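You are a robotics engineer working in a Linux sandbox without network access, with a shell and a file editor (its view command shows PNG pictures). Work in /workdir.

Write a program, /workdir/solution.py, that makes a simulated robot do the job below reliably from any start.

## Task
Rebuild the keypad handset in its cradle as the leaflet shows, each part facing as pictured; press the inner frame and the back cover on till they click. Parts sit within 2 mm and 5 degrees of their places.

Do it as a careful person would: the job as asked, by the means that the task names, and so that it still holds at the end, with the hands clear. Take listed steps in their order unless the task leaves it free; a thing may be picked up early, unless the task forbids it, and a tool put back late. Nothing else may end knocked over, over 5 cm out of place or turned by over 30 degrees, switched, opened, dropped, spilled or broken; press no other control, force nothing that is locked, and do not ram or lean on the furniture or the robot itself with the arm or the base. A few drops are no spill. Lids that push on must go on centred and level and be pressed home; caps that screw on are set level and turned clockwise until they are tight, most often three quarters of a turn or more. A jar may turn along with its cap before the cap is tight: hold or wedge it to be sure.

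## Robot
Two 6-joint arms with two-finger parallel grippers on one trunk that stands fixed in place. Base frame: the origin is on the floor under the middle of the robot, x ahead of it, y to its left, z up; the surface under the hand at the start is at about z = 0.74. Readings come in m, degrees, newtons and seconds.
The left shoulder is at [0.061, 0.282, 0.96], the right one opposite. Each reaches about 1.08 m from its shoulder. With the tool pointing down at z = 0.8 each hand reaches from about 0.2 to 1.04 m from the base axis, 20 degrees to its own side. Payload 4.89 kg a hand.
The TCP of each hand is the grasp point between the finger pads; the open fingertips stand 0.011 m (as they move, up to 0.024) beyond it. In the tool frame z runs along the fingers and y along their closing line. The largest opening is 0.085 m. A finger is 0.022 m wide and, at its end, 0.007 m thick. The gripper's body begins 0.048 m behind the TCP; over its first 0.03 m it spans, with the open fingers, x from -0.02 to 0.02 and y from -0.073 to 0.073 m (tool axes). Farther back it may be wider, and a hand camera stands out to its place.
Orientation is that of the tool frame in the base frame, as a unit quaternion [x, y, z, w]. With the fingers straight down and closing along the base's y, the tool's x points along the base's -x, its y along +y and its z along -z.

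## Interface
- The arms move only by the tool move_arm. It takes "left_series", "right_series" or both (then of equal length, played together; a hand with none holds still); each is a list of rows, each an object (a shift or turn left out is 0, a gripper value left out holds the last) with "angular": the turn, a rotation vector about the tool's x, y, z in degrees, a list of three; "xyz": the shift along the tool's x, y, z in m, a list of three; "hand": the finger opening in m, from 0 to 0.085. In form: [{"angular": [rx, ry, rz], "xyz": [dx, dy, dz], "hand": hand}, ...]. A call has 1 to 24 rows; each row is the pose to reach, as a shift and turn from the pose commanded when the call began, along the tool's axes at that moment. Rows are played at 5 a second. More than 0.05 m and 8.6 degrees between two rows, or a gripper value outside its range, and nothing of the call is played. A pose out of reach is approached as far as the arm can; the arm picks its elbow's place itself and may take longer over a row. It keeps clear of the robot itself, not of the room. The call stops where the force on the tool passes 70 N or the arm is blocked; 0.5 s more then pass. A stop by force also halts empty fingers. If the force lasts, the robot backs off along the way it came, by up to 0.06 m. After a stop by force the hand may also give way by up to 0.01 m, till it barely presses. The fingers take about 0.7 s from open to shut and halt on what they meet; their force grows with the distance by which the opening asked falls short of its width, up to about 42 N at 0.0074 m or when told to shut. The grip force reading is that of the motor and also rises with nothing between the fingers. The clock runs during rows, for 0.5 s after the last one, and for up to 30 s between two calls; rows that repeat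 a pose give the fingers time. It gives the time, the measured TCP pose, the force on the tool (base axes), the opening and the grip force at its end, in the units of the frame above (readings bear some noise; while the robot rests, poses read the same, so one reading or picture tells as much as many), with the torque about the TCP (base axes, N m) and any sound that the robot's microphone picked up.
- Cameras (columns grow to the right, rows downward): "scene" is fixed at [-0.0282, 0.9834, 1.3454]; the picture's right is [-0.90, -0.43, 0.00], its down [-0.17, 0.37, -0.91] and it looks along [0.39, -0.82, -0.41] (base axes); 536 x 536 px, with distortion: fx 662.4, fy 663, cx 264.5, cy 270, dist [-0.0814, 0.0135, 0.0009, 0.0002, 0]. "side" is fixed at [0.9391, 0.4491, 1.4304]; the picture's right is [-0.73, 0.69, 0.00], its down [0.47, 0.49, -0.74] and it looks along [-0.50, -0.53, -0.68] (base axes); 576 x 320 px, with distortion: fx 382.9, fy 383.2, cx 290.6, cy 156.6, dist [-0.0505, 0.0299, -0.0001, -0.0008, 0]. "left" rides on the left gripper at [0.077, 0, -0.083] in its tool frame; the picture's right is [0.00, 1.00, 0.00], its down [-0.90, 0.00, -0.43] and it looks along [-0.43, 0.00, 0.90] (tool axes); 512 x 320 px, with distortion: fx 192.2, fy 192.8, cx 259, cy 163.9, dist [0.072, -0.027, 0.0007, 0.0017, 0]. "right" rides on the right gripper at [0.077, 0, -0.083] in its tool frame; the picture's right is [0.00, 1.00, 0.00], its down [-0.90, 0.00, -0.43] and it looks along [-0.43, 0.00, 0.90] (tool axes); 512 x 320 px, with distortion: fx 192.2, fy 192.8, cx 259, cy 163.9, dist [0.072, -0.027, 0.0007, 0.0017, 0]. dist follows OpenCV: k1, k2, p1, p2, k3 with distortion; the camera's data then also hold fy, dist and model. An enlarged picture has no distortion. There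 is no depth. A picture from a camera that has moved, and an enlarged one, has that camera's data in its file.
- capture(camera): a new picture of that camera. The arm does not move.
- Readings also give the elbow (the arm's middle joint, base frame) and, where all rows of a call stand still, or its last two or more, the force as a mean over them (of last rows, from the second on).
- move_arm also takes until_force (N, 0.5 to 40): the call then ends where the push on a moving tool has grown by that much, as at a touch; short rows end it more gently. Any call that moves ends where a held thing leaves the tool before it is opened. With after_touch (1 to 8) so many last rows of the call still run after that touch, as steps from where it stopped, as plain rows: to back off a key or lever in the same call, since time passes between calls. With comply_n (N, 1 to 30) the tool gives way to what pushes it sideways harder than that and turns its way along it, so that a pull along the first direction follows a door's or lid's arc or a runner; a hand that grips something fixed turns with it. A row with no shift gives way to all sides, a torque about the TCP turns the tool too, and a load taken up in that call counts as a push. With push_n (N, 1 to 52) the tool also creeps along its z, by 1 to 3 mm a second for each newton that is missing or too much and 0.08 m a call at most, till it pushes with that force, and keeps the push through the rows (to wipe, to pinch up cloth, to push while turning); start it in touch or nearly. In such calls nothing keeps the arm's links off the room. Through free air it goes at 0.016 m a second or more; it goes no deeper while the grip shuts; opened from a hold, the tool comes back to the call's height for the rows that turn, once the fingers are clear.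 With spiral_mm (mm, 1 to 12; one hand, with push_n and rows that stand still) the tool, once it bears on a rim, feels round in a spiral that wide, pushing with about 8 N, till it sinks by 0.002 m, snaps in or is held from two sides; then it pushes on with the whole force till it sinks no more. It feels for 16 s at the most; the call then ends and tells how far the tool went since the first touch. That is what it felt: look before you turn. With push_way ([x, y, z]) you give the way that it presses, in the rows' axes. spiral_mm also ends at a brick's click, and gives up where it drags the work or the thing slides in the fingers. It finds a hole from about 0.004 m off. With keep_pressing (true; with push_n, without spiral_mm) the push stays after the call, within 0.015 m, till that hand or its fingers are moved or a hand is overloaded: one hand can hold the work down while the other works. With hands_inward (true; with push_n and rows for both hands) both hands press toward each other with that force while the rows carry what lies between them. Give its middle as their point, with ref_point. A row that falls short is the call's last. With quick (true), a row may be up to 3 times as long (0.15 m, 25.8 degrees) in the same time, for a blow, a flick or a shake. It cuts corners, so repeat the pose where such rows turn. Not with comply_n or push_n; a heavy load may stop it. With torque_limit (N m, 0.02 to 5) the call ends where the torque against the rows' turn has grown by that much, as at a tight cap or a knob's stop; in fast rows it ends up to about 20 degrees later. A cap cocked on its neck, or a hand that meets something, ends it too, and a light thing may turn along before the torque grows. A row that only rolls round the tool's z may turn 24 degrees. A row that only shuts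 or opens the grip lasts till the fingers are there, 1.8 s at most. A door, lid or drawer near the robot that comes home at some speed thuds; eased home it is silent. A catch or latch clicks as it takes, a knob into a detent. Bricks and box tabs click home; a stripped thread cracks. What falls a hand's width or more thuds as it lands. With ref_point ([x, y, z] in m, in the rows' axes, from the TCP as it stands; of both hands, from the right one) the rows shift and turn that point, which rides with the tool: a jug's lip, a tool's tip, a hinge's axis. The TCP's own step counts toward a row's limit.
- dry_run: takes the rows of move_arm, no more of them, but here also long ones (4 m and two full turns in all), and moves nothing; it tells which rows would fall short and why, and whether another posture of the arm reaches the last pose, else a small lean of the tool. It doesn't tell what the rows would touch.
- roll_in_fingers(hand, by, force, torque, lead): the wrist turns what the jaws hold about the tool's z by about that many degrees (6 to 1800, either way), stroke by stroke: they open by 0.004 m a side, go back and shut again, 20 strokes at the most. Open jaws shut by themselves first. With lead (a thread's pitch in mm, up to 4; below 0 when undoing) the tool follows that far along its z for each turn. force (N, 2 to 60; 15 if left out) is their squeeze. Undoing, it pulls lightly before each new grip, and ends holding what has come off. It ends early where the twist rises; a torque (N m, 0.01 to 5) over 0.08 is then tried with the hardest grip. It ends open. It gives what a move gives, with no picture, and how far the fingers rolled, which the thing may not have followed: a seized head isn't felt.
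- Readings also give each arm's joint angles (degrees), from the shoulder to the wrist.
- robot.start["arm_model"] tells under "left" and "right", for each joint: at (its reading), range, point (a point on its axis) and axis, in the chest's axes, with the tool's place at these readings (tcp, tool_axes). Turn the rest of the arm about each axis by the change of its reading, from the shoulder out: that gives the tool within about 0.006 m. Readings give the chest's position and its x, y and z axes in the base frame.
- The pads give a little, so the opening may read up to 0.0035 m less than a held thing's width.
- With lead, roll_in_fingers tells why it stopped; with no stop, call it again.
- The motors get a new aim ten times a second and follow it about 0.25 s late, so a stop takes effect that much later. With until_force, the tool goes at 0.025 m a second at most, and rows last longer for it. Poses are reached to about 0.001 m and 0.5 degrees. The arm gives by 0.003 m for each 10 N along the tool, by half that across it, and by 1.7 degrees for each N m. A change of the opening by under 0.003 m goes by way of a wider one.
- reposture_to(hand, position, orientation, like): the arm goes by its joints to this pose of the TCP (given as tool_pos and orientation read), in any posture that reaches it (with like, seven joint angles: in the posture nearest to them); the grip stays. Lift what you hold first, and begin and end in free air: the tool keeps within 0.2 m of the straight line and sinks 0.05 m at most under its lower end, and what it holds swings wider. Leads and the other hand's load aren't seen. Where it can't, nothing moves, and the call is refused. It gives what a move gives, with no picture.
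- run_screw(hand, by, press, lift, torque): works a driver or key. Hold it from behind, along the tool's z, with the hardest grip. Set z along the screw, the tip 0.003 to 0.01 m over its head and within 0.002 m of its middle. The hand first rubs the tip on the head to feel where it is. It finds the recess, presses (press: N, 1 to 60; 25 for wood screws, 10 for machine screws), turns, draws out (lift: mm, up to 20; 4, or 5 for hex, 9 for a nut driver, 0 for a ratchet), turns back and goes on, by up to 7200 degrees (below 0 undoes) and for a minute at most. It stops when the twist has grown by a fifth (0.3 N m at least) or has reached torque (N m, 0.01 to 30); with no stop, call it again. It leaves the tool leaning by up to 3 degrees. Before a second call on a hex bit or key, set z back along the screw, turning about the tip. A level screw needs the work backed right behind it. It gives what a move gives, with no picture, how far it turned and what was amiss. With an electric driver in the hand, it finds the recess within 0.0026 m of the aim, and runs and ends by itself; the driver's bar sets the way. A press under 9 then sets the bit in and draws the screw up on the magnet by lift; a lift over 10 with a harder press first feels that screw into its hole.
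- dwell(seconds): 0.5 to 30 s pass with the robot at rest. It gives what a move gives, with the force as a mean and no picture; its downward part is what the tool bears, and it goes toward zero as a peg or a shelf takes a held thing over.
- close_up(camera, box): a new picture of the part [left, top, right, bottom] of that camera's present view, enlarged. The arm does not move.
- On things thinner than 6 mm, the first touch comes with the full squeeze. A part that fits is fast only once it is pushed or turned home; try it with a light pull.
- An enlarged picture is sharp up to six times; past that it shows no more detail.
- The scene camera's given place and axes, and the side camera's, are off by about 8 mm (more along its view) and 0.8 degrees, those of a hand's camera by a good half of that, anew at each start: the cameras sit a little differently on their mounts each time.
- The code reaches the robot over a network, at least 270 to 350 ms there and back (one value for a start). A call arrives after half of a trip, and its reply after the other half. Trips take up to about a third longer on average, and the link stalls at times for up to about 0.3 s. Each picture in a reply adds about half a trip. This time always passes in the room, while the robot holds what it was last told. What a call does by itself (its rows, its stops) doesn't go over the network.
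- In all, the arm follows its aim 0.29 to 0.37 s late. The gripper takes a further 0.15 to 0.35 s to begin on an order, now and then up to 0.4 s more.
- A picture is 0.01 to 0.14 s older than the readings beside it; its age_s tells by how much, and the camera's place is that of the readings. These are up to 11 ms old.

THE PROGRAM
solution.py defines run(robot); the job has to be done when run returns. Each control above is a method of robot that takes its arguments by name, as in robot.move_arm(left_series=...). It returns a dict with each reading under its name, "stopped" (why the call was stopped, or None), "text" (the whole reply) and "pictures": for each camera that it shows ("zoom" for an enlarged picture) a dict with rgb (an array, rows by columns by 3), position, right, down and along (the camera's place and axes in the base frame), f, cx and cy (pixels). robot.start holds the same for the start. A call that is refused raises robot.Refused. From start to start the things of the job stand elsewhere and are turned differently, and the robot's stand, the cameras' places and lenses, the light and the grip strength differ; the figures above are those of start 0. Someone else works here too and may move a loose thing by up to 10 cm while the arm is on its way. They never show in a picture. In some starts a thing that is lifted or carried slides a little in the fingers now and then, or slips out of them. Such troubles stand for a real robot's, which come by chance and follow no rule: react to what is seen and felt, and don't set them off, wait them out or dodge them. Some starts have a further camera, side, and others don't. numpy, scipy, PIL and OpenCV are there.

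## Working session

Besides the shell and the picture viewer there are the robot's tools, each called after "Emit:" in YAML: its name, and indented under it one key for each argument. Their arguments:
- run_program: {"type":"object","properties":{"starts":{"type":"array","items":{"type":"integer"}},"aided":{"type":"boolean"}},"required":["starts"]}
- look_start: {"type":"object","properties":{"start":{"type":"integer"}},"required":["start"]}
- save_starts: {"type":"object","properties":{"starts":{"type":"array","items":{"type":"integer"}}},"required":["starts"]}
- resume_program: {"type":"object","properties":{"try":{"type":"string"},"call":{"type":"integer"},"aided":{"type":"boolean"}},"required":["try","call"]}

Start 0 reads:
time: 0.0
left_tool_pos: [0.5439, 0.2891, 1.0959]
left_orientation: [0.0, 1.0, 0.0, 0.0]
left_wrist_force: [0.7, -0.9, -0.4]
left_wrist_torque: [-0.01, 0.01, -0.02]
left_opening: 0.0853
left_finger_force: 0.1
left_joint angles: [-0.3, -0.8, 0.0, 97.7, 96.9, 90.0, -0.3]
left_elbow: [0.0548, 0.4135, 1.3842]
right_tool_pos: [0.4991, -0.2553, 1.0494]
right_orientation: [0.0, 1.0, 0.0, 0.0]
right_wrist_force: [0.6, 0.4, -0.7]
right_wrist_torque: [-0.06, -0.03, -0.01]
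right_opening: 0.0853
right_finger_force: 0.0
right_joint angles: [4.0, -4.3, 0.0, 107.9, 103.6, 90.0, 4.0]
right_elbow: [0.0265, -0.4146, 1.3839]
chest position: [-0.0001, 0.0, 0.96]
chest axes: [[1.0, 0.0, 0.0], [0.0, 1.0, 0.0], [0.0, 0.0, 1.0]]
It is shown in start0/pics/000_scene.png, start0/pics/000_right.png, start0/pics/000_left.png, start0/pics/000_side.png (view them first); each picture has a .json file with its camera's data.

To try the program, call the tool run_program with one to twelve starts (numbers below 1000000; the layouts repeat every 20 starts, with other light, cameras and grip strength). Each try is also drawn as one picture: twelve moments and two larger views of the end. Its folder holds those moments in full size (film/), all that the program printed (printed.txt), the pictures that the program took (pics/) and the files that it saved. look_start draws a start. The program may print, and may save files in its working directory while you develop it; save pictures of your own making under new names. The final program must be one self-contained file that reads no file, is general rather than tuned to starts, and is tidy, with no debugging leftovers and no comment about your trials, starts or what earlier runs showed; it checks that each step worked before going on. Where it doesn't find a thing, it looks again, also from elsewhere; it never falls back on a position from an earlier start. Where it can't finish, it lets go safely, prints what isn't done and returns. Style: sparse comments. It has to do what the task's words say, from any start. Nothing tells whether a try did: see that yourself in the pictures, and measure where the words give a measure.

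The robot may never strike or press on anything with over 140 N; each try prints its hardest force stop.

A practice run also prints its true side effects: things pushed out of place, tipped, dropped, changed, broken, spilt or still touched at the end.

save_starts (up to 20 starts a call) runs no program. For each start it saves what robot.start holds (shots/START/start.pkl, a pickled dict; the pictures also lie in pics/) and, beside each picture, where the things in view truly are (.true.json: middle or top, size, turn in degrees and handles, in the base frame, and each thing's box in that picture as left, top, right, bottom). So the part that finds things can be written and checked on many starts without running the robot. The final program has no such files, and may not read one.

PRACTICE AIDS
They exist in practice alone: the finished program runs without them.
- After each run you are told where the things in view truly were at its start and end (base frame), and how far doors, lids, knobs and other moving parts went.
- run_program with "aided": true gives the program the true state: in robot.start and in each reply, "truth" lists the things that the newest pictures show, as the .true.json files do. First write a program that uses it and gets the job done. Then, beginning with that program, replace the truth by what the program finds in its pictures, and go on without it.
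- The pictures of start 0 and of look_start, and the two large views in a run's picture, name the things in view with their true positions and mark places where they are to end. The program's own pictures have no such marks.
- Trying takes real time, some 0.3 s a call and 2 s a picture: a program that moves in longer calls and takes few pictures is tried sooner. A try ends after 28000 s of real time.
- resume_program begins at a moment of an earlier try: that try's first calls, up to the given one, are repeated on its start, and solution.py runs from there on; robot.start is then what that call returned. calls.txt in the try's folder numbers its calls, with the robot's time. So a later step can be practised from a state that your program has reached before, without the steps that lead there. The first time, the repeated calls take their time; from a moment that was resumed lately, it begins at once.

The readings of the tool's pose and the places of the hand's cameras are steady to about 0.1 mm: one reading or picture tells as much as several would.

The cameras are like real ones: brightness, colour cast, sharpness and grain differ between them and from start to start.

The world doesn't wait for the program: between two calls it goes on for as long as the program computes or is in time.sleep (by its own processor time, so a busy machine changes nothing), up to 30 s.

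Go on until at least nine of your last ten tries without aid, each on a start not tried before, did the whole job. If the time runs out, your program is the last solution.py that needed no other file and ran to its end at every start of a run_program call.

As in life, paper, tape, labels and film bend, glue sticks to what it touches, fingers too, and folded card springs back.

```bash
cd /workdir; ls -laR . | head -50; for f in start0/pics/*.json; do echo $f; cat $f; echo; done; nproc; free -g; python3 -c "import cv2, numpy, scipy; print(cv2.__version__, numpy.__version__, scipy.__version__)"
```

```text
.:
total 16
drwxr-xr-x  4 agent agent 4096 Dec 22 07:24 .
drwxr-xr-x 22 root  root  4096 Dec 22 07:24 ..
drwxr-xr-x  2 agent agent 4096 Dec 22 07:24 pics
drwxr-xr-x  3 agent agent 4096 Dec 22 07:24 start0

./pics:
total 8
drwxr-xr-x 2 agent agent 4096 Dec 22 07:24 .
drwxr-xr-x 4 agent agent 4096 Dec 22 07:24 ..

./start0:
total 12
drwxr-xr-x 3 agent agent 4096 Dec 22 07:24 .
drwxr-xr-x 4 agent agent 4096 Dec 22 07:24 ..
drwxr-xr-x 2 agent agent 4096 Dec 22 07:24 pics

./start0/pics:
total 1188
drwxr-xr-x 2 agent agent   4096 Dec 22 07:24 .
drwxr-xr-x 3 agent agent   4096 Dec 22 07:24 ..
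-rw-r--r-- 1 agent agent    273 Jan  1  1970 000_left.json
-rw-r--r-- 1 agent agent 243419 Jan  1  1970 000_left.png
-rw-r--r-- 1 agent agent    272 Jan  1  1970 000_right.json
-rw-r--r-- 1 agent agent 247183 Jan  1  1970 000_right.png
-rw-r--r-- 1 agent agent    277 Jan  1  1970 000_scene.json
-rw-r--r-- 1 agent agent 398972 Jan  1  1970 000_scene.png
-rw-r--r-- 1 agent agent    277 Jan  1  1970 000_side.json
-rw-r--r-- 1 agent agent 290945 Jan  1  1970 000_side.png
start0/pics/000_left.json
{"position": [0.4655, 0.2889, 1.1786], "right": [0.0012, 1.0, -0.0008], "down": [0.9029, -0.0007, 0.4297], "along": [0.4297, -0.0012, -0.9029], "f": 192.2, "cx": 259.0, "cy": 163.9, "fy": 192.8, "dist": [0.072, -0.027, 0.0007, 0.0017, 0], "model": "radial", "age_s": 0.035}
start0/pics/000_right.json
{"position": [0.4223, -0.2547, 1.1322], "right": [0.0011, 1.0, -0.0008], "down": [0.903, -0.0006, 0.4298], "along": [0.4298, -0.0013, -0.903], "f": 192.2, "cx": 259.0, "cy": 163.9, "fy": 192.8, "dist": [0.072, -0.027, 0.0007, 0.0017, 0], "model": "radial", "age_s": 0.045}
start0/pics/000_scene.json
{"position": [-0.0282, 0.9834, 1.3454], "right": [-0.9029, -0.4299, 0.0], "down": [-0.175, 0.3676, -0.9134], "along": [0.3927, -0.8247, -0.4071], "f": 662.4, "cx": 264.5, "cy": 270.0, "fy": 663.0, "dist": [-0.0814, 0.0135, 0.0009, 0.0002, 0], "model": "radial", "age_s": 0.046}
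start0/pics/000_side.json
{"position": [0.9391, 0.4491, 1.4304], "right": [-0.727, 0.6866, 0.0], "down": [0.4653, 0.4927, -0.7354], "along": [-0.5049, -0.5346, -0.6777], "f": 382.9, "cx": 290.6, "cy": 156.6, "fy": 383.2, "dist": [-0.0505, 0.0299, -0.0001, -0.0008, 0], "model": "radial", "age_s": 0.037}
2
               total        used        free      shared  buff/cache   available
Mem:               3           0           3           0           0           3
Swap:              0           0           0
4.12.0 2.3.5 1.16.1
```

View /workdir/start0/pics/000_scene.png

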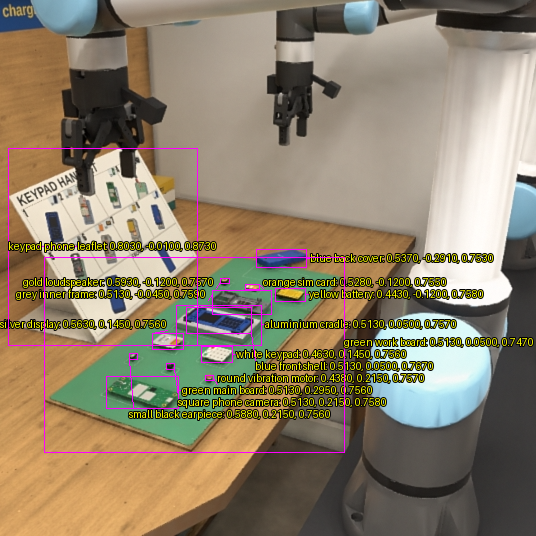

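View /workdir/start0/pics/000_right.png

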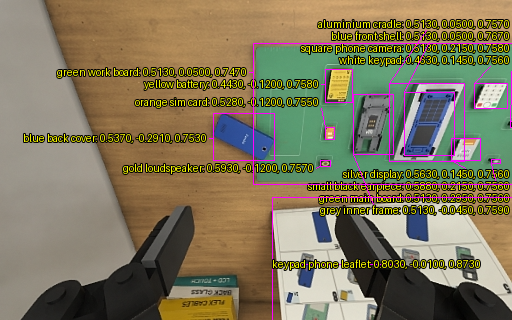

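View /workdir/start0/pics/000_left.png

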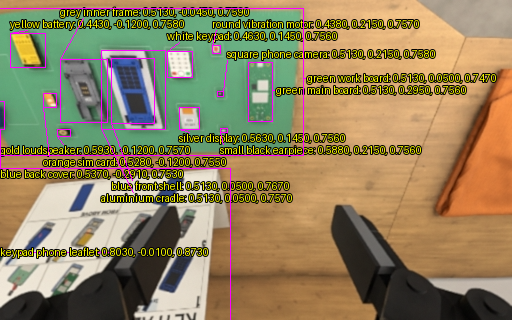

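View /workdir/start0/pics/000_side.png

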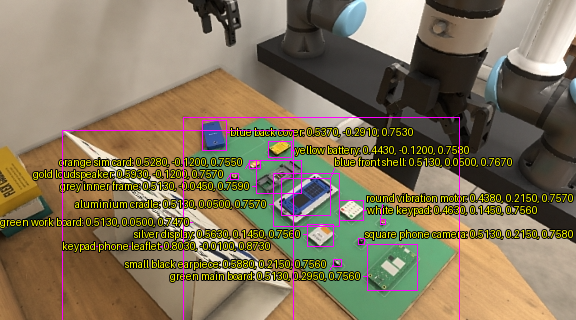

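Emit:
save_starts:
  starts: [0,1,2,3,4,5,6,7,8,9,10,11,12,13,14,15,16,17,18,19]

```text
shots/0: start.pkl, pics/000_scene.true.json, pics/000_right.true.json, pics/000_left.true.json, pics/000_side.true.json
shots/1: start.pkl, pics/000_scene.true.json, pics/000_right.true.json, pics/000_left.true.json, pics/000_side.true.json
shots/2: start.pkl, pics/000_scene.true.json, pics/000_right.true.json, pics/000_left.true.json, pics/000_side.true.json
shots/3: start.pkl, pics/000_scene.true.json, pics/000_right.true.json, pics/000_left.true.json, pics/000_side.true.json
shots/4: start.pkl, pics/000_scene.true.json, pics/000_right.true.json, pics/000_left.true.json, pics/000_side.true.json
shots/5: start.pkl, pics/000_scene.true.json, pics/000_right.true.json, pics/000_left.true.json, pics/000_side.true.json
shots/6: start.pkl, pics/000_scene.true.json, pics/000_right.true.json, pics/000_left.true.json, pics/000_side.true.json
shots/7: start.pkl, pics/000_scene.true.json, pics/000_right.true.json, pics/000_left.true.json, pics/000_side.true.json
shots/8: start.pkl, pics/000_scene.true.json, pics/000_right.true.json, pics/000_left.true.json, pics/000_side.true.json
shots/9: start.pkl, pics/000_scene.true.json, pics/000_right.true.json, pics/000_left.true.json, pics/000_side.true.json
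shots/10: start.pkl, pics/000_scene.true.json, pics/000_right.true.json, pics/000_left.true.json, pics/000_side.true.json
shots/11: start.pkl, pics/000_scene.true.json, pics/000_right.true.json, pics/000_left.true.json, pics/000_side.true.json
shots/12: start.pkl, pics/000_scene.true.json, pics/000_right.true.json, pics/000_left.true.json, pics/000_side.true.json
shots/13: start.pkl, pics/000_scene.true.json, pics/000_right.true.json, pics/000_left.true.json, pics/000_side.true.json
shots/14: start.pkl, pics/000_scene.true.json, pics/000_right.true.json, pics/000_left.true.json, pics/000_side.true.json
shots/15: start.pkl, pics/000_scene.true.json, pics/000_right.true.json, pics/000_left.true.json, pics/000_side.true.json
shots/16: start.pkl, pics/000_scene.true.json, pics/000_right.true.json, pics/000_left.true.json, pics/000_side.true.json
shots/17: start.pkl, pics/000_scene.true.json, pics/000_right.true.json, pics/000_left.true.json, pics/000_side.true.json
shots/18: start.pkl, pics/000_scene.true.json, pics/000_right.true.json, pics/000_left.true.json, pics/000_side.true.json
shots/19: start.pkl, pics/000_scene.true.json, pics/000_right.true.json, pics/000_left.true.json, pics/000_side.true.json
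```

```bash
cd /workdir; ls -R shots/0; cat shots/0/pics/000_scene.true.json; echo; python3 -c "
import pickle
s=pickle.load(open('shots/0/start.pkl','rb'))
for k,v in s.items():
    if k=='pictures':
        for c,p in v.items(): print(c,{a:(b.shape if hasattr(b,'shape') else b) for a,b in p.items()})
    else: print(k,repr(v))
"
```

```text
shots/0:
pics
start.pkl

shots/0/pics:
000_left.json
000_left.png
000_left.true.json
000_right.json
000_right.png
000_right.true.json
000_scene.json
000_scene.png
000_scene.true.json
000_side.json
000_side.png
000_side.true.json
{"time_s": 0.0, "things": [{"name": "white keypad", "centre": [0.463, 0.145, 0.756], "size": [0.038, 0.042, 0.003], "yaw": -90.0, "tilt": 0, "foot_top_z": [0.755, 0.758], "box": [201, 346, 232, 362]}, {"name": "silver display", "centre": [0.563, 0.145, 0.756], "size": [0.036, 0.044, 0.003], "yaw": -90.0, "tilt": 0, "foot_top_z": [0.755, 0.758], "box": [152, 333, 183, 349]}, {"name": "small black earpiece", "centre": [0.588, 0.215, 0.756], "size": [0.015, 0.008, 0.003], "yaw": -90.0, "tilt": 0, "foot_top_z": [0.755, 0.758], "box": [129, 353, 137, 359]}, {"name": "green main board", "centre": [0.513, 0.295, 0.756], "size": [0.044, 0.109, 0.003], "yaw": -90.0, "tilt": 0, "foot_top_z": [0.755, 0.758], "box": [106, 376, 178, 408]}, {"name": "square phone camera", "centre": [0.513, 0.215, 0.758], "size": [0.01, 0.01, 0.007], "yaw": -90.0, "tilt": 0, "foot_top_z": [0.755, 0.762], "box": [166, 363, 174, 369]}, {"name": "round vibration motor", "centre": [0.438, 0.215, 0.757], "size": [0.012, 0.012, 0.003], "yaw": -90.0, "tilt": 0, "foot_top_z": [0.755, 0.758], "box": [205, 375, 213, 380]}, {"name": "gold loudspeaker", "centre": [0.593, -0.12, 0.757], "size": [0.02, 0.014, 0.004], "yaw": -90.0, "tilt": 0, "foot_top_z":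 [0.755, 0.759], "box": [220, 278, 229, 283]}, {"name": "orange sim card", "centre": [0.528, -0.12, 0.755], "size": [0.015, 0.025, 0.001], "yaw": -90.0, "tilt": 0, "foot_top_z": [0.755, 0.756], "box": [245, 284, 259, 289]}, {"name": "yellow battery", "centre": [0.443, -0.12, 0.758], "size": [0.034, 0.053, 0.005], "yaw": -90.0, "tilt": 0, "foot_top_z": [0.755, 0.76], "box": [275, 288, 305, 301]}, {"name": "grey inner frame", "centre": [0.513, -0.045, 0.759], "size": [0.046, 0.112, 0.008], "yaw": -90.0, "tilt": 0, "foot_top_z": [0.755, 0.763], "box": [212, 290, 271, 314]}, {"name": "blue back cover", "centre": [0.537, -0.291, 0.753], "size": [0.05, 0.116, 0.014], "yaw": -26.0, "tilt": 6, "foot_top_z": [0.74, 0.766], "box": [256, 249, 306, 267]}, {"name": "blue front shell", "centre": [0.513, 0.05, 0.767], "size": [0.05, 0.116, 0.009], "yaw": -90.0, "tilt": 0, "foot_top_z": [0.762, 0.771], "box": [186, 307, 251, 333]}, {"name": "aluminium cradle", "centre": [0.513, 0.05, 0.757], "size": [0.076, 0.142, 0.018], "yaw": -90.0, "tilt": 0, "foot_top_z": [0.748, 0.766], "box": [176, 305, 261, 345]}, {"name": "green work board", "centre": [0.513, 0.05, 0.747], "size": [0.64, 0.27, 0.015], "yaw": -90.0, "tilt": 0, "foot_top_z": [0.74, 0.755], "box": [44, 257, 344, 452]}, {"name": "keypad phone leaflet", "centre": [0.803, -0.01, 0.873], "size": [0.42, 0.193, 0.265], "yaw": -85.0, "tilt": 0, "foot_top_z": [0.74, 1.005], "box": [8, 148, 197, 345]}]}
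stopped None
text 'time: 0.0\nleft_tool_pos: [0.5439, 0.2891, 1.0959]\nleft_orientation: [0.0, 1.0, 0.0, 0.0]\nleft_wrist_force: [0.7, -0.9, -0.4]\nleft_wrist_torque: [-0.01, 0.01, -0.02]\nleft_opening: 0.0853\nleft_finger_force: 0.1\nleft_joint angles: [-0.3, -0.8, 0.0, 97.7, 96.9, 90.0, -0.3]\nleft_elbow: [0.0548, 0.4135, 1.3842]\nright_tool_pos: [0.4991, -0.2553, 1.0494]\nright_orientation: [0.0, 1.0, 0.0, 0.0]\nright_wrist_force: [0.6, 0.4, -0.7]\nright_wrist_torque: [-0.06, -0.03, -0.01]\nright_opening: 0.0853\nright_finger_force: 0.0\nright_joint angles: [4.0, -4.3, 0.0, 107.9, 103.6, 90.0, 4.0]\nright_elbow: [0.0265, -0.4146, 1.3839]\nchest position: [-0.0001, 0.0, 0.96]\nchest axes: [[1.0, 0.0, 0.0], [0.0, 1.0, 0.0], [0.0, 0.0, 1.0]]'
time 0.0
left_tool_pos [0.5439, 0.2891, 1.0959]
left_orientation [0.0, 1.0, 0.0, 0.0]
left_wrist_force [0.7, -0.9, -0.4]
left_wrist_torque [-0.01, 0.01, -0.02]
left_opening 0.0853
left_finger_force 0.1
left_joint angles [-0.3, -0.8, 0.0, 97.7, 96.9, 90.0, -0.3]
left_elbow [0.0548, 0.4135, 1.3842]
right_tool_pos [0.4991, -0.2553, 1.0494]
right_orientation [0.0, 1.0, 0.0, 0.0]
right_wrist_force [0.6, 0.4, -0.7]
right_wrist_torque [-0.06, -0.03, -0.01]
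right_opening 0.0853
right_finger_force 0.0
right_joint angles [4.0, -4.3, 0.0, 107.9, 103.6, 90.0, 4.0]
right_elbow [0.0265, -0.4146, 1.3839]
chest position [-0.0001, 0.0, 0.96]
chest axes [[1.0, 0.0, 0.0], [0.0, 1.0, 0.0], [0.0, 0.0, 1.0]]
scene {'position': (3,), 'right': (3,), 'down': (3,), 'along': (3,), 'f': 662.4, 'cx': 264.5, 'cy': 270.0, 'fy': 663.0, 'dist': (5,), 'model': 'radial', 'age_s': 0.046, 'rgb': (536, 536, 3)}
right {'position': (3,), 'right': (3,), 'down': (3,), 'along': (3,), 'f': 192.2, 'cx': 259.0, 'cy': 163.9, 'fy': 192.8, 'dist': (5,), 'model': 'radial', 'age_s': 0.045, 'rgb': (320, 512, 3)}
left {'position': (3,), 'right': (3,), 'down': (3,), 'along': (3,), 'f': 192.2, 'cx': 259.0, 'cy': 163.9, 'fy': 192.8, 'dist': (5,), 'model': 'radial', 'age_s': 0.035, 'rgb': (320, 512, 3)}
side {'position': (3,), 'right': (3,), 'down': (3,), 'along': (3,), 'f': 382.9, 'cx': 290.6, 'cy': 156.6, 'fy': 383.2, 'dist': (5,), 'model': 'radial', 'age_s': 0.037, 'rgb': (320, 576, 3)}
arm_model {'left': {'at': [-0.34, -0.84, 0.0, 97.73, 96.9, 90.0, -0.34], 'range': [[-170.0, 170.0], [-95.0, 112.0], [0.0, 0.0], [2.0, 164.0], [-66.0, 273.0], [-170.0, 170.0], [-175.0, 175.0]], 'point': [[0.06, 0.42, 0.0], [0.0608, 0.282, 0.0], [0.0608, 0.282, 0.0], [0.0538, 0.413, 0.425], [0.443, 0.4153, 0.3779], [0.4438, 0.2883, 0.3779], [0.5438, 0.2889, 0.2779]], 'axis': [[0.0, 0.0, -1.0], [-0.0059, 1.0, 0.0], [0.0, 0.0, 0.0], [-0.0059, 1.0, 0.0], [0.0059, -1.0, 0.0], [1.0, 0.0059, 0.0001], [-0.0001, 0.0, 1.0]], 'slides': [False, False, False, False, False, False, False], 'tcp': [0.5438, 0.2889, 0.1359], 'tool_axes': [[-1.0, 0.0, -0.0001], [0.0, 1.0, 0.0], [0.0001, 0.0, -1.0]]}, 'right': {'at': [3.96, -4.26, 0.0, 107.9, 103.64, 90.0, 3.96], 'range': [[-170.0, 170.0], [-95.0, 112.0], [0.0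, 0.0], [2.0, 164.0], [-66.0, 273.0], [-170.0, 170.0], [-175.0, 175.0]], 'point': [[0.06, -0.42, 0.0], [0.0505, -0.2823, 0.0], [0.0505, -0.2823, 0.0], [0.028, -0.4152, 0.4238], [0.408, -0.3889, 0.3314], [0.3993, -0.2622, 0.3314], [0.499, -0.2553, 0.2314]], 'axis': [[0.0, 0.0, 1.0], [-0.069, 0.9976, 0.0], [0.0, 0.0, 0.0], [-0.069, 0.9976, 0.0], [0.069, -0.9976, 0.0], [-0.9976, -0.069, -0.0001], [0.0001, 0.0001, -1.0]], 'slides': [False, False, False, False, False, False, False], 'tcp': [0.499, -0.2553, 0.0894], 'tool_axes': [[-1.0, 0.0, -0.0001], [0.0, 1.0, 0.0001], [0.0001, 0.0001, -1.0]]}}
```

```bash
cd /workdir; python3 -c "
import json,pickle,numpy as np
from PIL import Image
for s in range(20):
    T={}
    for c in ['scene','left','right','side']:
        try:
            for t in json.load(open(f'shots/{s}/pics/000_{c}.true.json'))['things']: T[t['name']]=t
        except Exception as e: print('no',c)
    st=pickle.load(open(f'shots/{s}/start.pkl','rb'))
    print('---',s,st['left_tool_pos'],st['right_tool_pos'],st['chest position'], list(st['pictures']))
    for n,t in T.items(): print('   ',n,t['centre'],t['size'],t['yaw'],t['tilt'],t['foot_top_z'], {k:v for k,v in t.items() if k not in ('name','centre','size','yaw','tilt','foot_top_z','box')} or '')
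" > all.txt; head -120 all.txt; grep -e '---' all.txt
```

```text
--- 0 [0.5439, 0.2891, 1.0959] [0.4991, -0.2553, 1.0494] [-0.0001, 0.0, 0.96] ['scene', 'right', 'left', 'side']
    white keypad [0.463, 0.145, 0.756] [0.038, 0.042, 0.003] -90.0 0 [0.755, 0.758] 
    silver display [0.563, 0.145, 0.756] [0.036, 0.044, 0.003] -90.0 0 [0.755, 0.758] 
    small black earpiece [0.588, 0.215, 0.756] [0.015, 0.008, 0.003] -90.0 0 [0.755, 0.758] 
    green main board [0.513, 0.295, 0.756] [0.044, 0.109, 0.003] -90.0 0 [0.755, 0.758] 
    square phone camera [0.513, 0.215, 0.758] [0.01, 0.01, 0.007] -90.0 0 [0.755, 0.762] 
    round vibration motor [0.438, 0.215, 0.757] [0.012, 0.012, 0.003] -90.0 0 [0.755, 0.758] 
    gold loudspeaker [0.593, -0.12, 0.757] [0.02, 0.014, 0.004] -90.0 0 [0.755, 0.759] 
    orange sim card [0.528, -0.12, 0.755] [0.015, 0.025, 0.001] -90.0 0 [0.755, 0.756] 
    yellow battery [0.443, -0.12, 0.758] [0.034, 0.053, 0.005] -90.0 0 [0.755, 0.76] 
    grey inner frame [0.513, -0.045, 0.759] [0.046, 0.112, 0.008] -90.0 0 [0.755, 0.763] 
    blue back cover [0.537, -0.291, 0.753] [0.05, 0.116, 0.014] -26.0 6 [0.74, 0.766] 
    blue front shell [0.513, 0.05, 0.767] [0.05, 0.116, 0.009] -90.0 0 [0.762, 0.771] 
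    aluminium cradle [0.513, 0.05, 0.757] [0.076, 0.142, 0.018] -90.0 0 [0.748, 0.766] 
    green work board [0.513, 0.05, 0.747] [0.64, 0.27, 0.015] -90.0 0 [0.74, 0.755] 
    keypad phone leaflet [0.803, -0.01, 0.873] [0.42, 0.193, 0.265] -85.0 0 [0.74, 1.005] 
--- 1 [0.5057, 0.2418, 1.0959] [0.5244, -0.1974, 1.0993] [0.0, -0.0002, 0.9601] ['scene', 'right', 'left', 'side']
    white keypad [0.363, 0.145, 0.756] [0.038, 0.042, 0.003] -90.0 0 [0.755, 0.758] 
    silver display [0.463, 0.145, 0.756] [0.036, 0.044, 0.003] -90.0 0 [0.755, 0.758] 
    small black earpiece [0.488, 0.215, 0.756] [0.015, 0.008, 0.003] -90.0 0 [0.755, 0.758] 
    green main board [0.413, 0.295, 0.756] [0.044, 0.109, 0.003] -90.0 0 [0.755, 0.758] 
    square phone camera [0.413, 0.215, 0.758] [0.01, 0.01, 0.007] -90.0 0 [0.755, 0.762] 
    round vibration motor [0.338, 0.215, 0.757] [0.012, 0.012, 0.003] -90.0 0 [0.755, 0.758] 
    gold loudspeaker [0.493, -0.12, 0.757] [0.02, 0.014, 0.004] -90.0 0 [0.755, 0.759] 
    orange sim card [0.428, -0.12, 0.755] [0.015, 0.025, 0.001] -90.0 0 [0.755, 0.756] 
    yellow battery [0.343, -0.12, 0.758] [0.034, 0.053, 0.005] -90.0 0 [0.755, 0.76] 
    grey inner frame [0.413, -0.045, 0.759] [0.046, 0.112, 0.008] -90.0 0 [0.755, 0.763] 
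    blue back cover [0.399, -0.234, 0.755] [0.05, 0.116, 0.014] 8.0 0 [0.748, 0.762] 
    keypad phone leaflet [0.706, -0.022, 0.873] [0.42, 0.193, 0.265] -103.0 0 [0.74, 1.005] 
    blue front shell [0.413, 0.05, 0.767] [0.05, 0.116, 0.009] -90.0 0 [0.762, 0.771] 
    aluminium cradle [0.413, 0.05, 0.757] [0.076, 0.142, 0.018] -90.0 0 [0.748, 0.766] 
    green work board [0.413, 0.05, 0.747] [0.64, 0.27, 0.015] -90.0 0 [0.74, 0.755] 
--- 2 [0.626, 0.1804, 1.0376] [0.5659, -0.3708, 1.0646] [0.0, 0.0, 0.96] ['scene', 'right', 'left', 'side']
    white keypad [0.363, 0.045, 0.756] [0.038, 0.042, 0.003] -90.0 0 [0.755, 0.758] 
    silver display [0.463, 0.045, 0.756] [0.036, 0.044, 0.003] -90.0 0 [0.755, 0.758] 
    small black earpiece [0.488, 0.115, 0.756] [0.015, 0.008, 0.003] -90.0 0 [0.755, 0.758] 
    green main board [0.413, 0.195, 0.756] [0.044, 0.109, 0.003] -90.0 0 [0.755, 0.758] 
    square phone camera [0.413, 0.115, 0.758] [0.01, 0.01, 0.007] -90.0 0 [0.755, 0.762] 
    round vibration motor [0.338, 0.115, 0.757] [0.012, 0.012, 0.003] -90.0 0 [0.755, 0.758] 
    gold loudspeaker [0.493, -0.22, 0.757] [0.02, 0.014, 0.004] -90.0 0 [0.755, 0.759] 
    orange sim card [0.428, -0.22, 0.755] [0.015, 0.025, 0.001] -90.0 0 [0.755, 0.756] 
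    yellow battery [0.343, -0.22, 0.758] [0.034, 0.053, 0.005] -90.0 0 [0.755, 0.76] 
    grey inner frame [0.413, -0.145, 0.759] [0.046, 0.112, 0.008] -90.0 0 [0.755, 0.763] 
    blue back cover [0.345, -0.334, 0.755] [0.05, 0.116, 0.014] -4.0 0 [0.748, 0.762] 
    keypad phone leaflet [0.717, -0.092, 0.873] [0.42, 0.193, 0.265] -89.0 0 [0.74, 1.005] 
    blue front shell [0.413, -0.05, 0.767] [0.05, 0.116, 0.009] -90.0 0 [0.762, 0.771] 
    aluminium cradle [0.413, -0.05, 0.757] [0.076, 0.142, 0.018] -90.0 0 [0.748, 0.766] 
    green work board [0.413, -0.05, 0.747] [0.64, 0.27, 0.015] -90.0 0 [0.74, 0.755] 
--- 3 [0.6187, 0.3249, 1.073] [0.6764, -0.2266, 1.042] [-0.0001, -0.0001, 0.96] ['scene', 'right', 'left', 'side']
    white keypad [0.363, 0.145, 0.756] [0.038, 0.042, 0.003] -90.0 0 [0.755, 0.758] 
    silver display [0.463, 0.145, 0.756] [0.036, 0.044, 0.003] -90.0 0 [0.755, 0.758] 
    small black earpiece [0.488, 0.215, 0.756] [0.015, 0.008, 0.003] -90.0 0 [0.755, 0.758] 
    green main board [0.413, 0.295, 0.756] [0.044, 0.109, 0.003] -90.0 0 [0.755, 0.758] 
    square phone camera [0.413, 0.215, 0.758] [0.01, 0.01, 0.007] -90.0 0 [0.755, 0.762] 
    round vibration motor [0.338, 0.215, 0.757] [0.012, 0.012, 0.003] -90.0 0 [0.755, 0.758] 
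    gold loudspeaker [0.493, -0.12, 0.757] [0.02, 0.014, 0.004] -90.0 0 [0.755, 0.759] 
    orange sim card [0.428, -0.12, 0.755] [0.015, 0.025, 0.001] -90.0 0 [0.755, 0.756] 
    yellow battery [0.343, -0.12, 0.758] [0.034, 0.053, 0.005] -90.0 0 [0.755, 0.76] 
    grey inner frame [0.413, -0.045, 0.759] [0.046, 0.112, 0.008] -90.0 0 [0.755, 0.763] 
    blue back cover [0.431, -0.182, 0.755] [0.05, 0.116, 0.014] 84.0 0 [0.748, 0.762] 
    keypad phone leaflet [0.713, 0.087, 0.873] [0.42, 0.193, 0.265] -79.0 0 [0.74, 1.005] 
    yellow spares carton [0.917, -0.422, 0.815] [0.19, 0.1, 0.03] -86.0 0 [0.8, 0.83] 
    white spares carton [0.92, -0.415, 0.785] [0.19, 0.1, 0.03] -93.0 0 [0.77, 0.8] 
    teal spares carton [0.918, -0.42, 0.755] [0.19, 0.1, 0.03] -88.0 0 [0.74, 0.77] 
--- 4 [0.5645, 0.2016, 1.0378] [0.6717, -0.31, 1.0314] [0.0, 0.0, 0.9599] ['scene', 'right', 'left', 'side']
    white keypad [0.413, 0.145, 0.756] [0.038, 0.042, 0.003] -90.0 0 [0.755, 0.758] 
    silver display [0.513, 0.145, 0.756] [0.036, 0.044, 0.003] -90.0 0 [0.755, 0.758] 
    small black earpiece [0.538, 0.215, 0.756] [0.015, 0.008, 0.003] -90.0 0 [0.755, 0.758] 
    green main board [0.463, 0.295, 0.756] [0.044, 0.109, 0.003] -90.0 0 [0.755, 0.758] 
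    square phone camera [0.463, 0.215, 0.758] [0.01, 0.01, 0.007] -90.0 0 [0.755, 0.762] 
    round vibration motor [0.388, 0.215, 0.757] [0.012, 0.012, 0.003] -90.0 0 [0.755, 0.758] 
    gold loudspeaker [0.543, -0.12, 0.757] [0.02, 0.014, 0.004] -90.0 0 [0.755, 0.759] 
    orange sim card [0.478, -0.12, 0.755] [0.015, 0.025, 0.001] -90.0 0 [0.755, 0.756] 
    yellow battery [0.393, -0.12, 0.758] [0.034, 0.053, 0.005] -90.0 0 [0.755, 0.76] 
    grey inner frame [0.463, -0.045, 0.759] [0.046, 0.112, 0.008] -90.0 0 [0.755, 0.763] 
    blue back cover [0.51, -0.283, 0.753] [0.05, 0.116, 0.014] 69.0 8 [0.74, 0.767] 
    keypad phone leaflet [0.733, 0.128, 0.873] [0.42, 0.193, 0.265] -88.0 0 [0.74, 1.005] 
    blue front shell [0.463, 0.05, 0.767] [0.05, 0.116, 0.009] -90.0 0 [0.762, 0.771] 
    aluminium cradle [0.463, 0.05, 0.757] [0.076, 0.142, 0.018] -90.0 0 [0.748, 0.766] 
    green work board [0.463, 0.05, 0.747] [0.64, 0.27, 0.015] -90.0 0 [0.74, 0.755] 
    yellow spares carton [0.967, -0.422, 0.815] [0.19, 0.1, 0.03] -86.0 0 [0.8, 0.83] 
--- 5 [0.6209, 0.1064, 0.9966] [0.6311, -0.4181, 1.0125] [0.0001, 0.0003, 0.96] ['scene', 'right', 'left', 'side']
    white keypad [0.413, 0.045, 0.756] [0.038, 0.042, 0.003] -90.0 0 [0.755, 0.758] 
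    silver display [0.513, 0.045, 0.756] [0.036, 0.044, 0.003] -90.0 0 [0.755, 0.758] 
    small black earpiece [0.538, 0.115, 0.756] [0.015, 0.008, 0.003] -90.0 0 [0.755, 0.758] 
    green main board [0.463, 0.195, 0.756] [0.044, 0.109, 0.003] -90.0 0 [0.755, 0.758] 
    square phone camera [0.463, 0.115, 0.758] [0.01, 0.01, 0.007] -90.0 0 [0.755, 0.762] 
    round vibration motor [0.388, 0.115, 0.757] [0.012, 0.012, 0.003] -90.0 0 [0.755, 0.758] 
    gold loudspeaker [0.543, -0.22, 0.757] [0.02, 0.014, 0.004] -90.0 0 [0.755, 0.759] 
    orange sim card [0.478, -0.22, 0.755] [0.015, 0.025, 0.001] -90.0 0 [0.755, 0.756] 
    yellow battery [0.393, -0.22, 0.758] [0.034, 0.053, 0.005] -90.0 0 [0.755, 0.76] 
    grey inner frame [0.463, -0.145, 0.759] [0.046, 0.112, 0.008] -90.0 0 [0.755, 0.763] 
    blue back cover [0.568, -0.333, 0.755] [0.05, 0.116, 0.014] 0.0 0 [0.748, 0.762] 
    keypad phone leaflet [0.758, -0.029, 0.873] [0.42, 0.193, 0.265] -94.0 0 [0.74, 1.005] 
    blue front shell [0.463, -0.05, 0.767] [0.05, 0.116, 0.009] -90.0 0 [0.762, 0.771] 
    aluminium cradle [0.463, -0.05, 0.757] [0.076, 0.142, 0.018] -90.0 0 [0.748, 0.766] 
    green work board [0.463, -0.05, 0.747] [0.64, 0.27, 0.015] -90.0 0 [0.74, 0.755] 
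    yellow spares carton [0.967, -0.522, 0.815] [0.19, 0.1, 0.03] -86.0 0 [0.8, 0.83] 
--- 6 [0.5789, 0.3031, 1.0686] [0.5163, -0.218, 1.033] [0.0, 0.0, 0.96] ['scene', 'right', 'left', 'side']
    white keypad [0.563, 0.145, 0.756] [0.038, 0.042, 0.003] -90.0 0 [0.755, 0.758] 
    silver display [0.663, 0.145, 0.756] [0.036, 0.044, 0.003] -90.0 0 [0.755, 0.758] 
    small black earpiece [0.688, 0.215, 0.756] [0.015, 0.008, 0.003] -90.0 0 [0.755, 0.758] 
    green main board [0.613, 0.295, 0.756] [0.044, 0.109, 0.003] -90.0 0 [0.755, 0.758] 
    square phone camera [0.613, 0.215, 0.758] [0.01, 0.01, 0.007] -90.0 0 [0.755, 0.762] 
    round vibration motor [0.538, 0.215, 0.757] [0.012, 0.012, 0.003] -90.0 0 [0.755, 0.758] 
    gold loudspeaker [0.693, -0.12, 0.757] [0.02, 0.014, 0.004] -90.0 0 [0.755, 0.759] 
    orange sim card [0.628, -0.12, 0.755] [0.015, 0.025, 0.001] -90.0 0 [0.755, 0.756] 
    yellow battery [0.543, -0.12, 0.758] [0.034, 0.053, 0.005] -90.0 0 [0.755, 0.76] 
    grey inner frame [0.613, -0.045, 0.759] [0.046, 0.112, 0.008] -90.0 0 [0.755, 0.763] 
    blue back cover [0.632, -0.281, 0.754] [0.05, 0.116, 0.014] -125.0 7 [0.74, 0.768] 
    blue front shell [0.613, 0.05, 0.767] [0.05, 0.116, 0.009] -90.0 0 [0.762, 0.771] 
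    aluminium cradle [0.613, 0.05, 0.757] [0.076, 0.142, 0.018] -90.0 0 [0.748, 0.766] 
    green work board [0.613, 0.05, 0.747] [0.64, 0.27, 0.015] -90.0 0 [0.74, 0.755] 
--- 7 [0.5173, 0.2967, 1.0028] [0.6257, -0.1741, 1.0596] [0.0, 0.0, 0.9602] ['scene', 'right', 'left', 'side']
    white keypad [0.363, 0.145, 0.756] [0.038, 0.042, 0.003] -90.0 0 [0.755, 0.758] 
    silver display [0.463, 0.145, 0.756] [0.036, 0.044, 0.003] -90.0 0 [0.755, 0.758] 
    small black earpiece [0.488, 0.215, 0.756] [0.015, 0.008, 0.003] -90.0 0 [0.755, 0.758] 
    green main board [0.413, 0.295, 0.756] [0.044, 0.109, 0.003] -90.0 0 [0.755, 0.758] 
    square phone camera [0.413, 0.215, 0.758] [0.01, 0.01, 0.007] -90.0 0 [0.755, 0.762] 
    round vibration motor [0.338, 0.215, 0.757] [0.012, 0.012, 0.003] -90.0 0 [0.755, 0.758] 
--- 0 [0.5439, 0.2891, 1.0959] [0.4991, -0.2553, 1.0494] [-0.0001, 0.0, 0.96] ['scene', 'right', 'left', 'side']
--- 1 [0.5057, 0.2418, 1.0959] [0.5244, -0.1974, 1.0993] [0.0, -0.0002, 0.9601] ['scene', 'right', 'left', 'side']
--- 2 [0.626, 0.1804, 1.0376] [0.5659, -0.3708, 1.0646] [0.0, 0.0, 0.96] ['scene', 'right', 'left', 'side']
--- 3 [0.6187, 0.3249, 1.073] [0.6764, -0.2266, 1.042] [-0.0001, -0.0001, 0.96] ['scene', 'right', 'left', 'side']
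--- 4 [0.5645, 0.2016, 1.0378] [0.6717, -0.31, 1.0314] [0.0, 0.0, 0.9599] ['scene', 'right', 'left', 'side']
--- 5 [0.6209, 0.1064, 0.9966] [0.6311, -0.4181, 1.0125] [0.0001, 0.0003, 0.96] ['scene', 'right', 'left', 'side']
--- 6 [0.5789, 0.3031, 1.0686] [0.5163, -0.218, 1.033] [0.0, 0.0, 0.96] ['scene', 'right', 'left', 'side']
--- 7 [0.5173, 0.2967, 1.0028] [0.6257, -0.1741, 1.0596] [0.0, 0.0, 0.9602] ['scene', 'right', 'left', 'side']
--- 8 [0.5021, 0.2492, 1.064] [0.6614, -0.2342, 1.0616] [0.0, 0.0, 0.96] ['scene', 'right', 'left', 'side']
--- 9 [0.5377, 0.158, 1.0062] [0.4944, -0.2641, 1.1021] [0.0, -0.0, 0.9599] ['scene', 'right', 'left', 'side']
--- 10 [0.7039, 0.3927, 1.0159] [0.6568, -0.3041, 1.0313] [-0.0001, -0.0001, 0.9601] ['scene', 'right', 'left', 'side']
--- 11 [0.6685, 0.2454, 1.0542] [0.5636, -0.3309, 1.1029] [-0.0, 0.0001, 0.96] ['scene', 'right', 'left', 'side']
--- 12 [0.5221, 0.2044, 1.0732] [0.5018, -0.2497, 1.0321] [-0.0001, -0.0001, 0.96] ['scene', 'right', 'left', 'side']
--- 13 [0.6384, 0.2973, 1.0195] [0.5352, -0.1661, 1.0467] [-0.0, -0.0001, 0.9602] ['scene', 'right', 'left', 'side']
--- 14 [0.5591, 0.2859, 1.025] [0.5291, -0.1845, 1.0597] [-0.0001, 0.0001, 0.9601] ['scene', 'right', 'left', 'side']
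--- 15 [0.6966, 0.2794, 1.0116] [0.6264, -0.2953, 1.0751] [-0.0, -0.0001, 0.9604] ['scene', 'right', 'left', 'side']
--- 16 [0.5138, 0.2243, 1.0096] [0.5342, -0.1693, 1.0882] [-0.0, -0.0, 0.9601] ['scene', 'right', 'left', 'side']
--- 17 [0.6494, 0.3108, 1.0] [0.596, -0.1593, 1.0086] [-0.0001, 0.0, 0.96] ['scene', 'right', 'left', 'side']
--- 18 [0.639, 0.2373, 1.0687] [0.6174, -0.1625, 1.0567] [-0.0001, -0.0001, 0.96] ['scene', 'right', 'left', 'side']
--- 19 [0.5125, 0.2265, 1.0705] [0.5209, -0.2069, 1.0996] [-0.0002, 0.0001, 0.96] ['scene', 'right', 'left', 'side']
```

```bash
cd /workdir; grep -E -e '---|back cover|cradle|leaflet|work board' all.txt | cut -c1-110 | awk '{ if ($1=="---") printf "\n%s ", $2; else printf "| %s", $0 }' | sed 's/  */ /g' | sed 's/\[0.05, 0.116, 0.014\]//; s/\[0.076, 0.142, 0.018\]//; s/\[0.42, 0.193, 0.265\]//; s/\[0.64, 0.27, 0.015\]//; s/keypad phone//; s/aluminium//; s/green work//; s/blue back//'; echo; grep -v -e '---' all.txt | sed 's/ \[.*//' | sort | uniq -c
python3 -c "
from PIL import Image
W=Image.new('RGB',(5*400,4*400))
for s in range(20):
    W.paste(Image.open(f'shots/{s}/pics/000_scene.png').resize((400,400)),((s%5)*400,(s//5)*400))
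W.save('pics/m_scene.png')
W=Image.new('RGB',(4*512,5*320))
for s in range(20):
    W.paste(Image.open(f'shots/{s}/pics/000_right.png'),((s%4)*512,(s//4)*320))
W.save('pics/m_right.png')
"
```

```text
0 |  cover [0.537, -0.291, 0.753]  -26.0 6 [0.74, 0.766] |  cradle [0.513, 0.05, 0.757]  -90.0 0 [0.748, 0.766] |  board [0.513, 0.05, 0.747]  -90.0 0 [0.74, 0.755] |  leaflet [0.803, -0.01, 0.873]  -85.0 0 [0.74, 1.005] 
1 |  cover [0.399, -0.234, 0.755]  8.0 0 [0.748, 0.762] |  leaflet [0.706, -0.022, 0.873]  -103.0 0 [0.74, 1.005] |  cradle [0.413, 0.05, 0.757]  -90.0 0 [0.748, 0.766] |  board [0.413, 0.05, 0.747]  -90.0 0 [0.74, 0.755] 
2 |  cover [0.345, -0.334, 0.755]  -4.0 0 [0.748, 0.762] |  leaflet [0.717, -0.092, 0.873]  -89.0 0 [0.74, 1.005] |  cradle [0.413, -0.05, 0.757]  -90.0 0 [0.748, 0.766] |  board [0.413, -0.05, 0.747]  -90.0 0 [0.74, 0.755] 
3 |  cover [0.431, -0.182, 0.755]  84.0 0 [0.748, 0.762] |  leaflet [0.713, 0.087, 0.873]  -79.0 0 [0.74, 1.005] 
4 |  cover [0.51, -0.283, 0.753]  69.0 8 [0.74, 0.767] |  leaflet [0.733, 0.128, 0.873]  -88.0 0 [0.74, 1.005] |  cradle [0.463, 0.05, 0.757]  -90.0 0 [0.748, 0.766] |  board [0.463, 0.05, 0.747]  -90.0 0 [0.74, 0.755] 
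5 |  cover [0.568, -0.333, 0.755]  0.0 0 [0.748, 0.762] |  leaflet [0.758, -0.029, 0.873]  -94.0 0 [0.74, 1.005] |  cradle [0.463, -0.05, 0.757]  -90.0 0 [0.748, 0.766] |  board [0.463, -0.05, 0.747]  -90.0 0 [0.74, 0.755] 
6 |  cover [0.632, -0.281, 0.754]  -125.0 7 [0.74, 0.768] |  cradle [0.613, 0.05, 0.757]  -90.0 0 [0.748, 0.766] |  board [0.613, 0.05, 0.747]  -90.0 0 [0.74, 0.755] 
7 |  cover [0.369, -0.265, 0.755]  -170.0 0 [0.748, 0.762] |  leaflet [0.703, 0.076, 0.873]  -91.0 0 [0.74, 1.005] |  cradle [0.413, 0.05, 0.757]  -90.0 0 [0.748, 0.766] |  board [0.413, 0.05, 0.747]  -90.0 0 [0.74, 0.755] 
8 |  cover [0.471, -0.262, 0.755]  38.0 0 [0.748, 0.762] |  leaflet [0.784, 0.011, 0.873]  -90.0 0 [0.74, 1.005] |  cradle [0.513, 0.05, 0.757]  -90.0 0 [0.748, 0.766] |  board [0.513, 0.05, 0.747]  -90.0 0 [0.74, 0.755] 
9 |  cover [0.479, -0.284, 0.755]  -14.0 0 [0.748, 0.762] |  cradle [0.513, 0.0, 0.757]  -90.0 0 [0.748, 0.766] |  board [0.513, 0.0, 0.747]  -90.0 0 [0.74, 0.755] |  leaflet [0.809, 0.004, 0.873]  -87.0 0 [0.74, 1.005] 
10 |  cover [0.631, -0.201, 0.755]  -1.0 0 [0.748, 0.762] |  leaflet [0.811, 0.006, 0.873]  -93.0 0 [0.74, 1.005] 
11 |  cover [0.507, -0.272, 0.755]  146.0 0 [0.748, 0.762] |  leaflet [0.703, 0.046, 0.873]  -93.0 0 [0.74, 1.005] 
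12 |  cover [0.401, -0.283, 0.753]  53.0 7 [0.74, 0.767] |  leaflet [0.7, 0.051, 0.873]  -87.0 0 [0.74, 1.005] |  cradle [0.413, 0.05, 0.757]  -90.0 0 [0.748, 0.766] |  board [0.413, 0.05, 0.747]  -90.0 0 [0.74, 0.755] 
13 |  cover [0.393, -0.265, 0.755]  -161.0 0 [0.748, 0.762] |  leaflet [0.707, 0.07, 0.873]  -82.0 0 [0.74, 1.005] |  cradle [0.413, 0.05, 0.757]  -90.0 0 [0.748, 0.766] |  board [0.413, 0.05, 0.747]  -90.0 0 [0.74, 0.755] 
14 |  cover [0.433, -0.228, 0.755]  87.0 0 [0.748, 0.762] |  leaflet [0.697, 0.037, 0.873]  -83.0 0 [0.74, 1.005] |  cradle [0.413, 0.05, 0.757]  -90.0 0 [0.748, 0.766] |  board [0.413, 0.05, 0.747]  -90.0 0 [0.74, 0.755] 
15 |  cover [0.375, -0.228, 0.755]  91.0 0 [0.748, 0.762] |  leaflet [0.711, 0.059, 0.873]  -86.0 0 [0.74, 1.005] |  cradle [0.413, 0.05, 0.757]  -90.0 0 [0.748, 0.766] 
16 |  cover [0.453, -0.221, 0.755]  -83.0 0 [0.748, 0.762] |  leaflet [0.677, 0.012, 0.873]  -92.0 0 [0.74, 1.005] |  cradle [0.413, 0.05, 0.757]  -90.0 0 [0.748, 0.766] |  board [0.413, 0.05, 0.747]  -90.0 0 [0.74, 0.755] 
17 |  cover [0.42, -0.242, 0.755]  -53.0 0 [0.748, 0.762] |  leaflet [0.739, -0.026, 0.873]  -94.0 0 [0.74, 1.005] |  cradle [0.463, 0.05, 0.757]  -90.0 0 [0.748, 0.766] |  board [0.463, 0.05, 0.747]  -90.0 0 [0.74, 0.755] 
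18 |  cover [0.394, -0.23, 0.755]  -5.0 0 [0.748, 0.762] |  leaflet [0.769, 0.013, 0.873]  -80.0 0 [0.74, 1.005] |  cradle [0.463, 0.05, 0.757]  -90.0 0 [0.748, 0.766] |  board [0.463, 0.05, 0.747]  -90.0 0 [0.74, 0.755] 
19 |  cover [0.446, -0.206, 0.755]  37.0 0 [0.748, 0.762] |  leaflet [0.713, 0.036, 0.873]  -95.0 0 [0.74, 1.005] |  cradle [0.413, 0.05, 0.757]  -90.0 0 [0.748, 0.766] |  board [0.413, 0.05, 0.747]  -90.0 0 [0.74, 0.755] 
     17     aluminium cradle
     20     blue back cover
     17     blue front shell
     20     gold loudspeaker
     20     green main board
     16     green work board
     20     grey inner frame
     19     keypad phone leaflet
     20     orange sim card
     20     round vibration motor
     20     silver display
     20     small black earpiece
     20     square phone camera
      1     teal spares carton
     20     white keypad
      2     white spares carton
     20     yellow battery
      5     yellow spares carton
```

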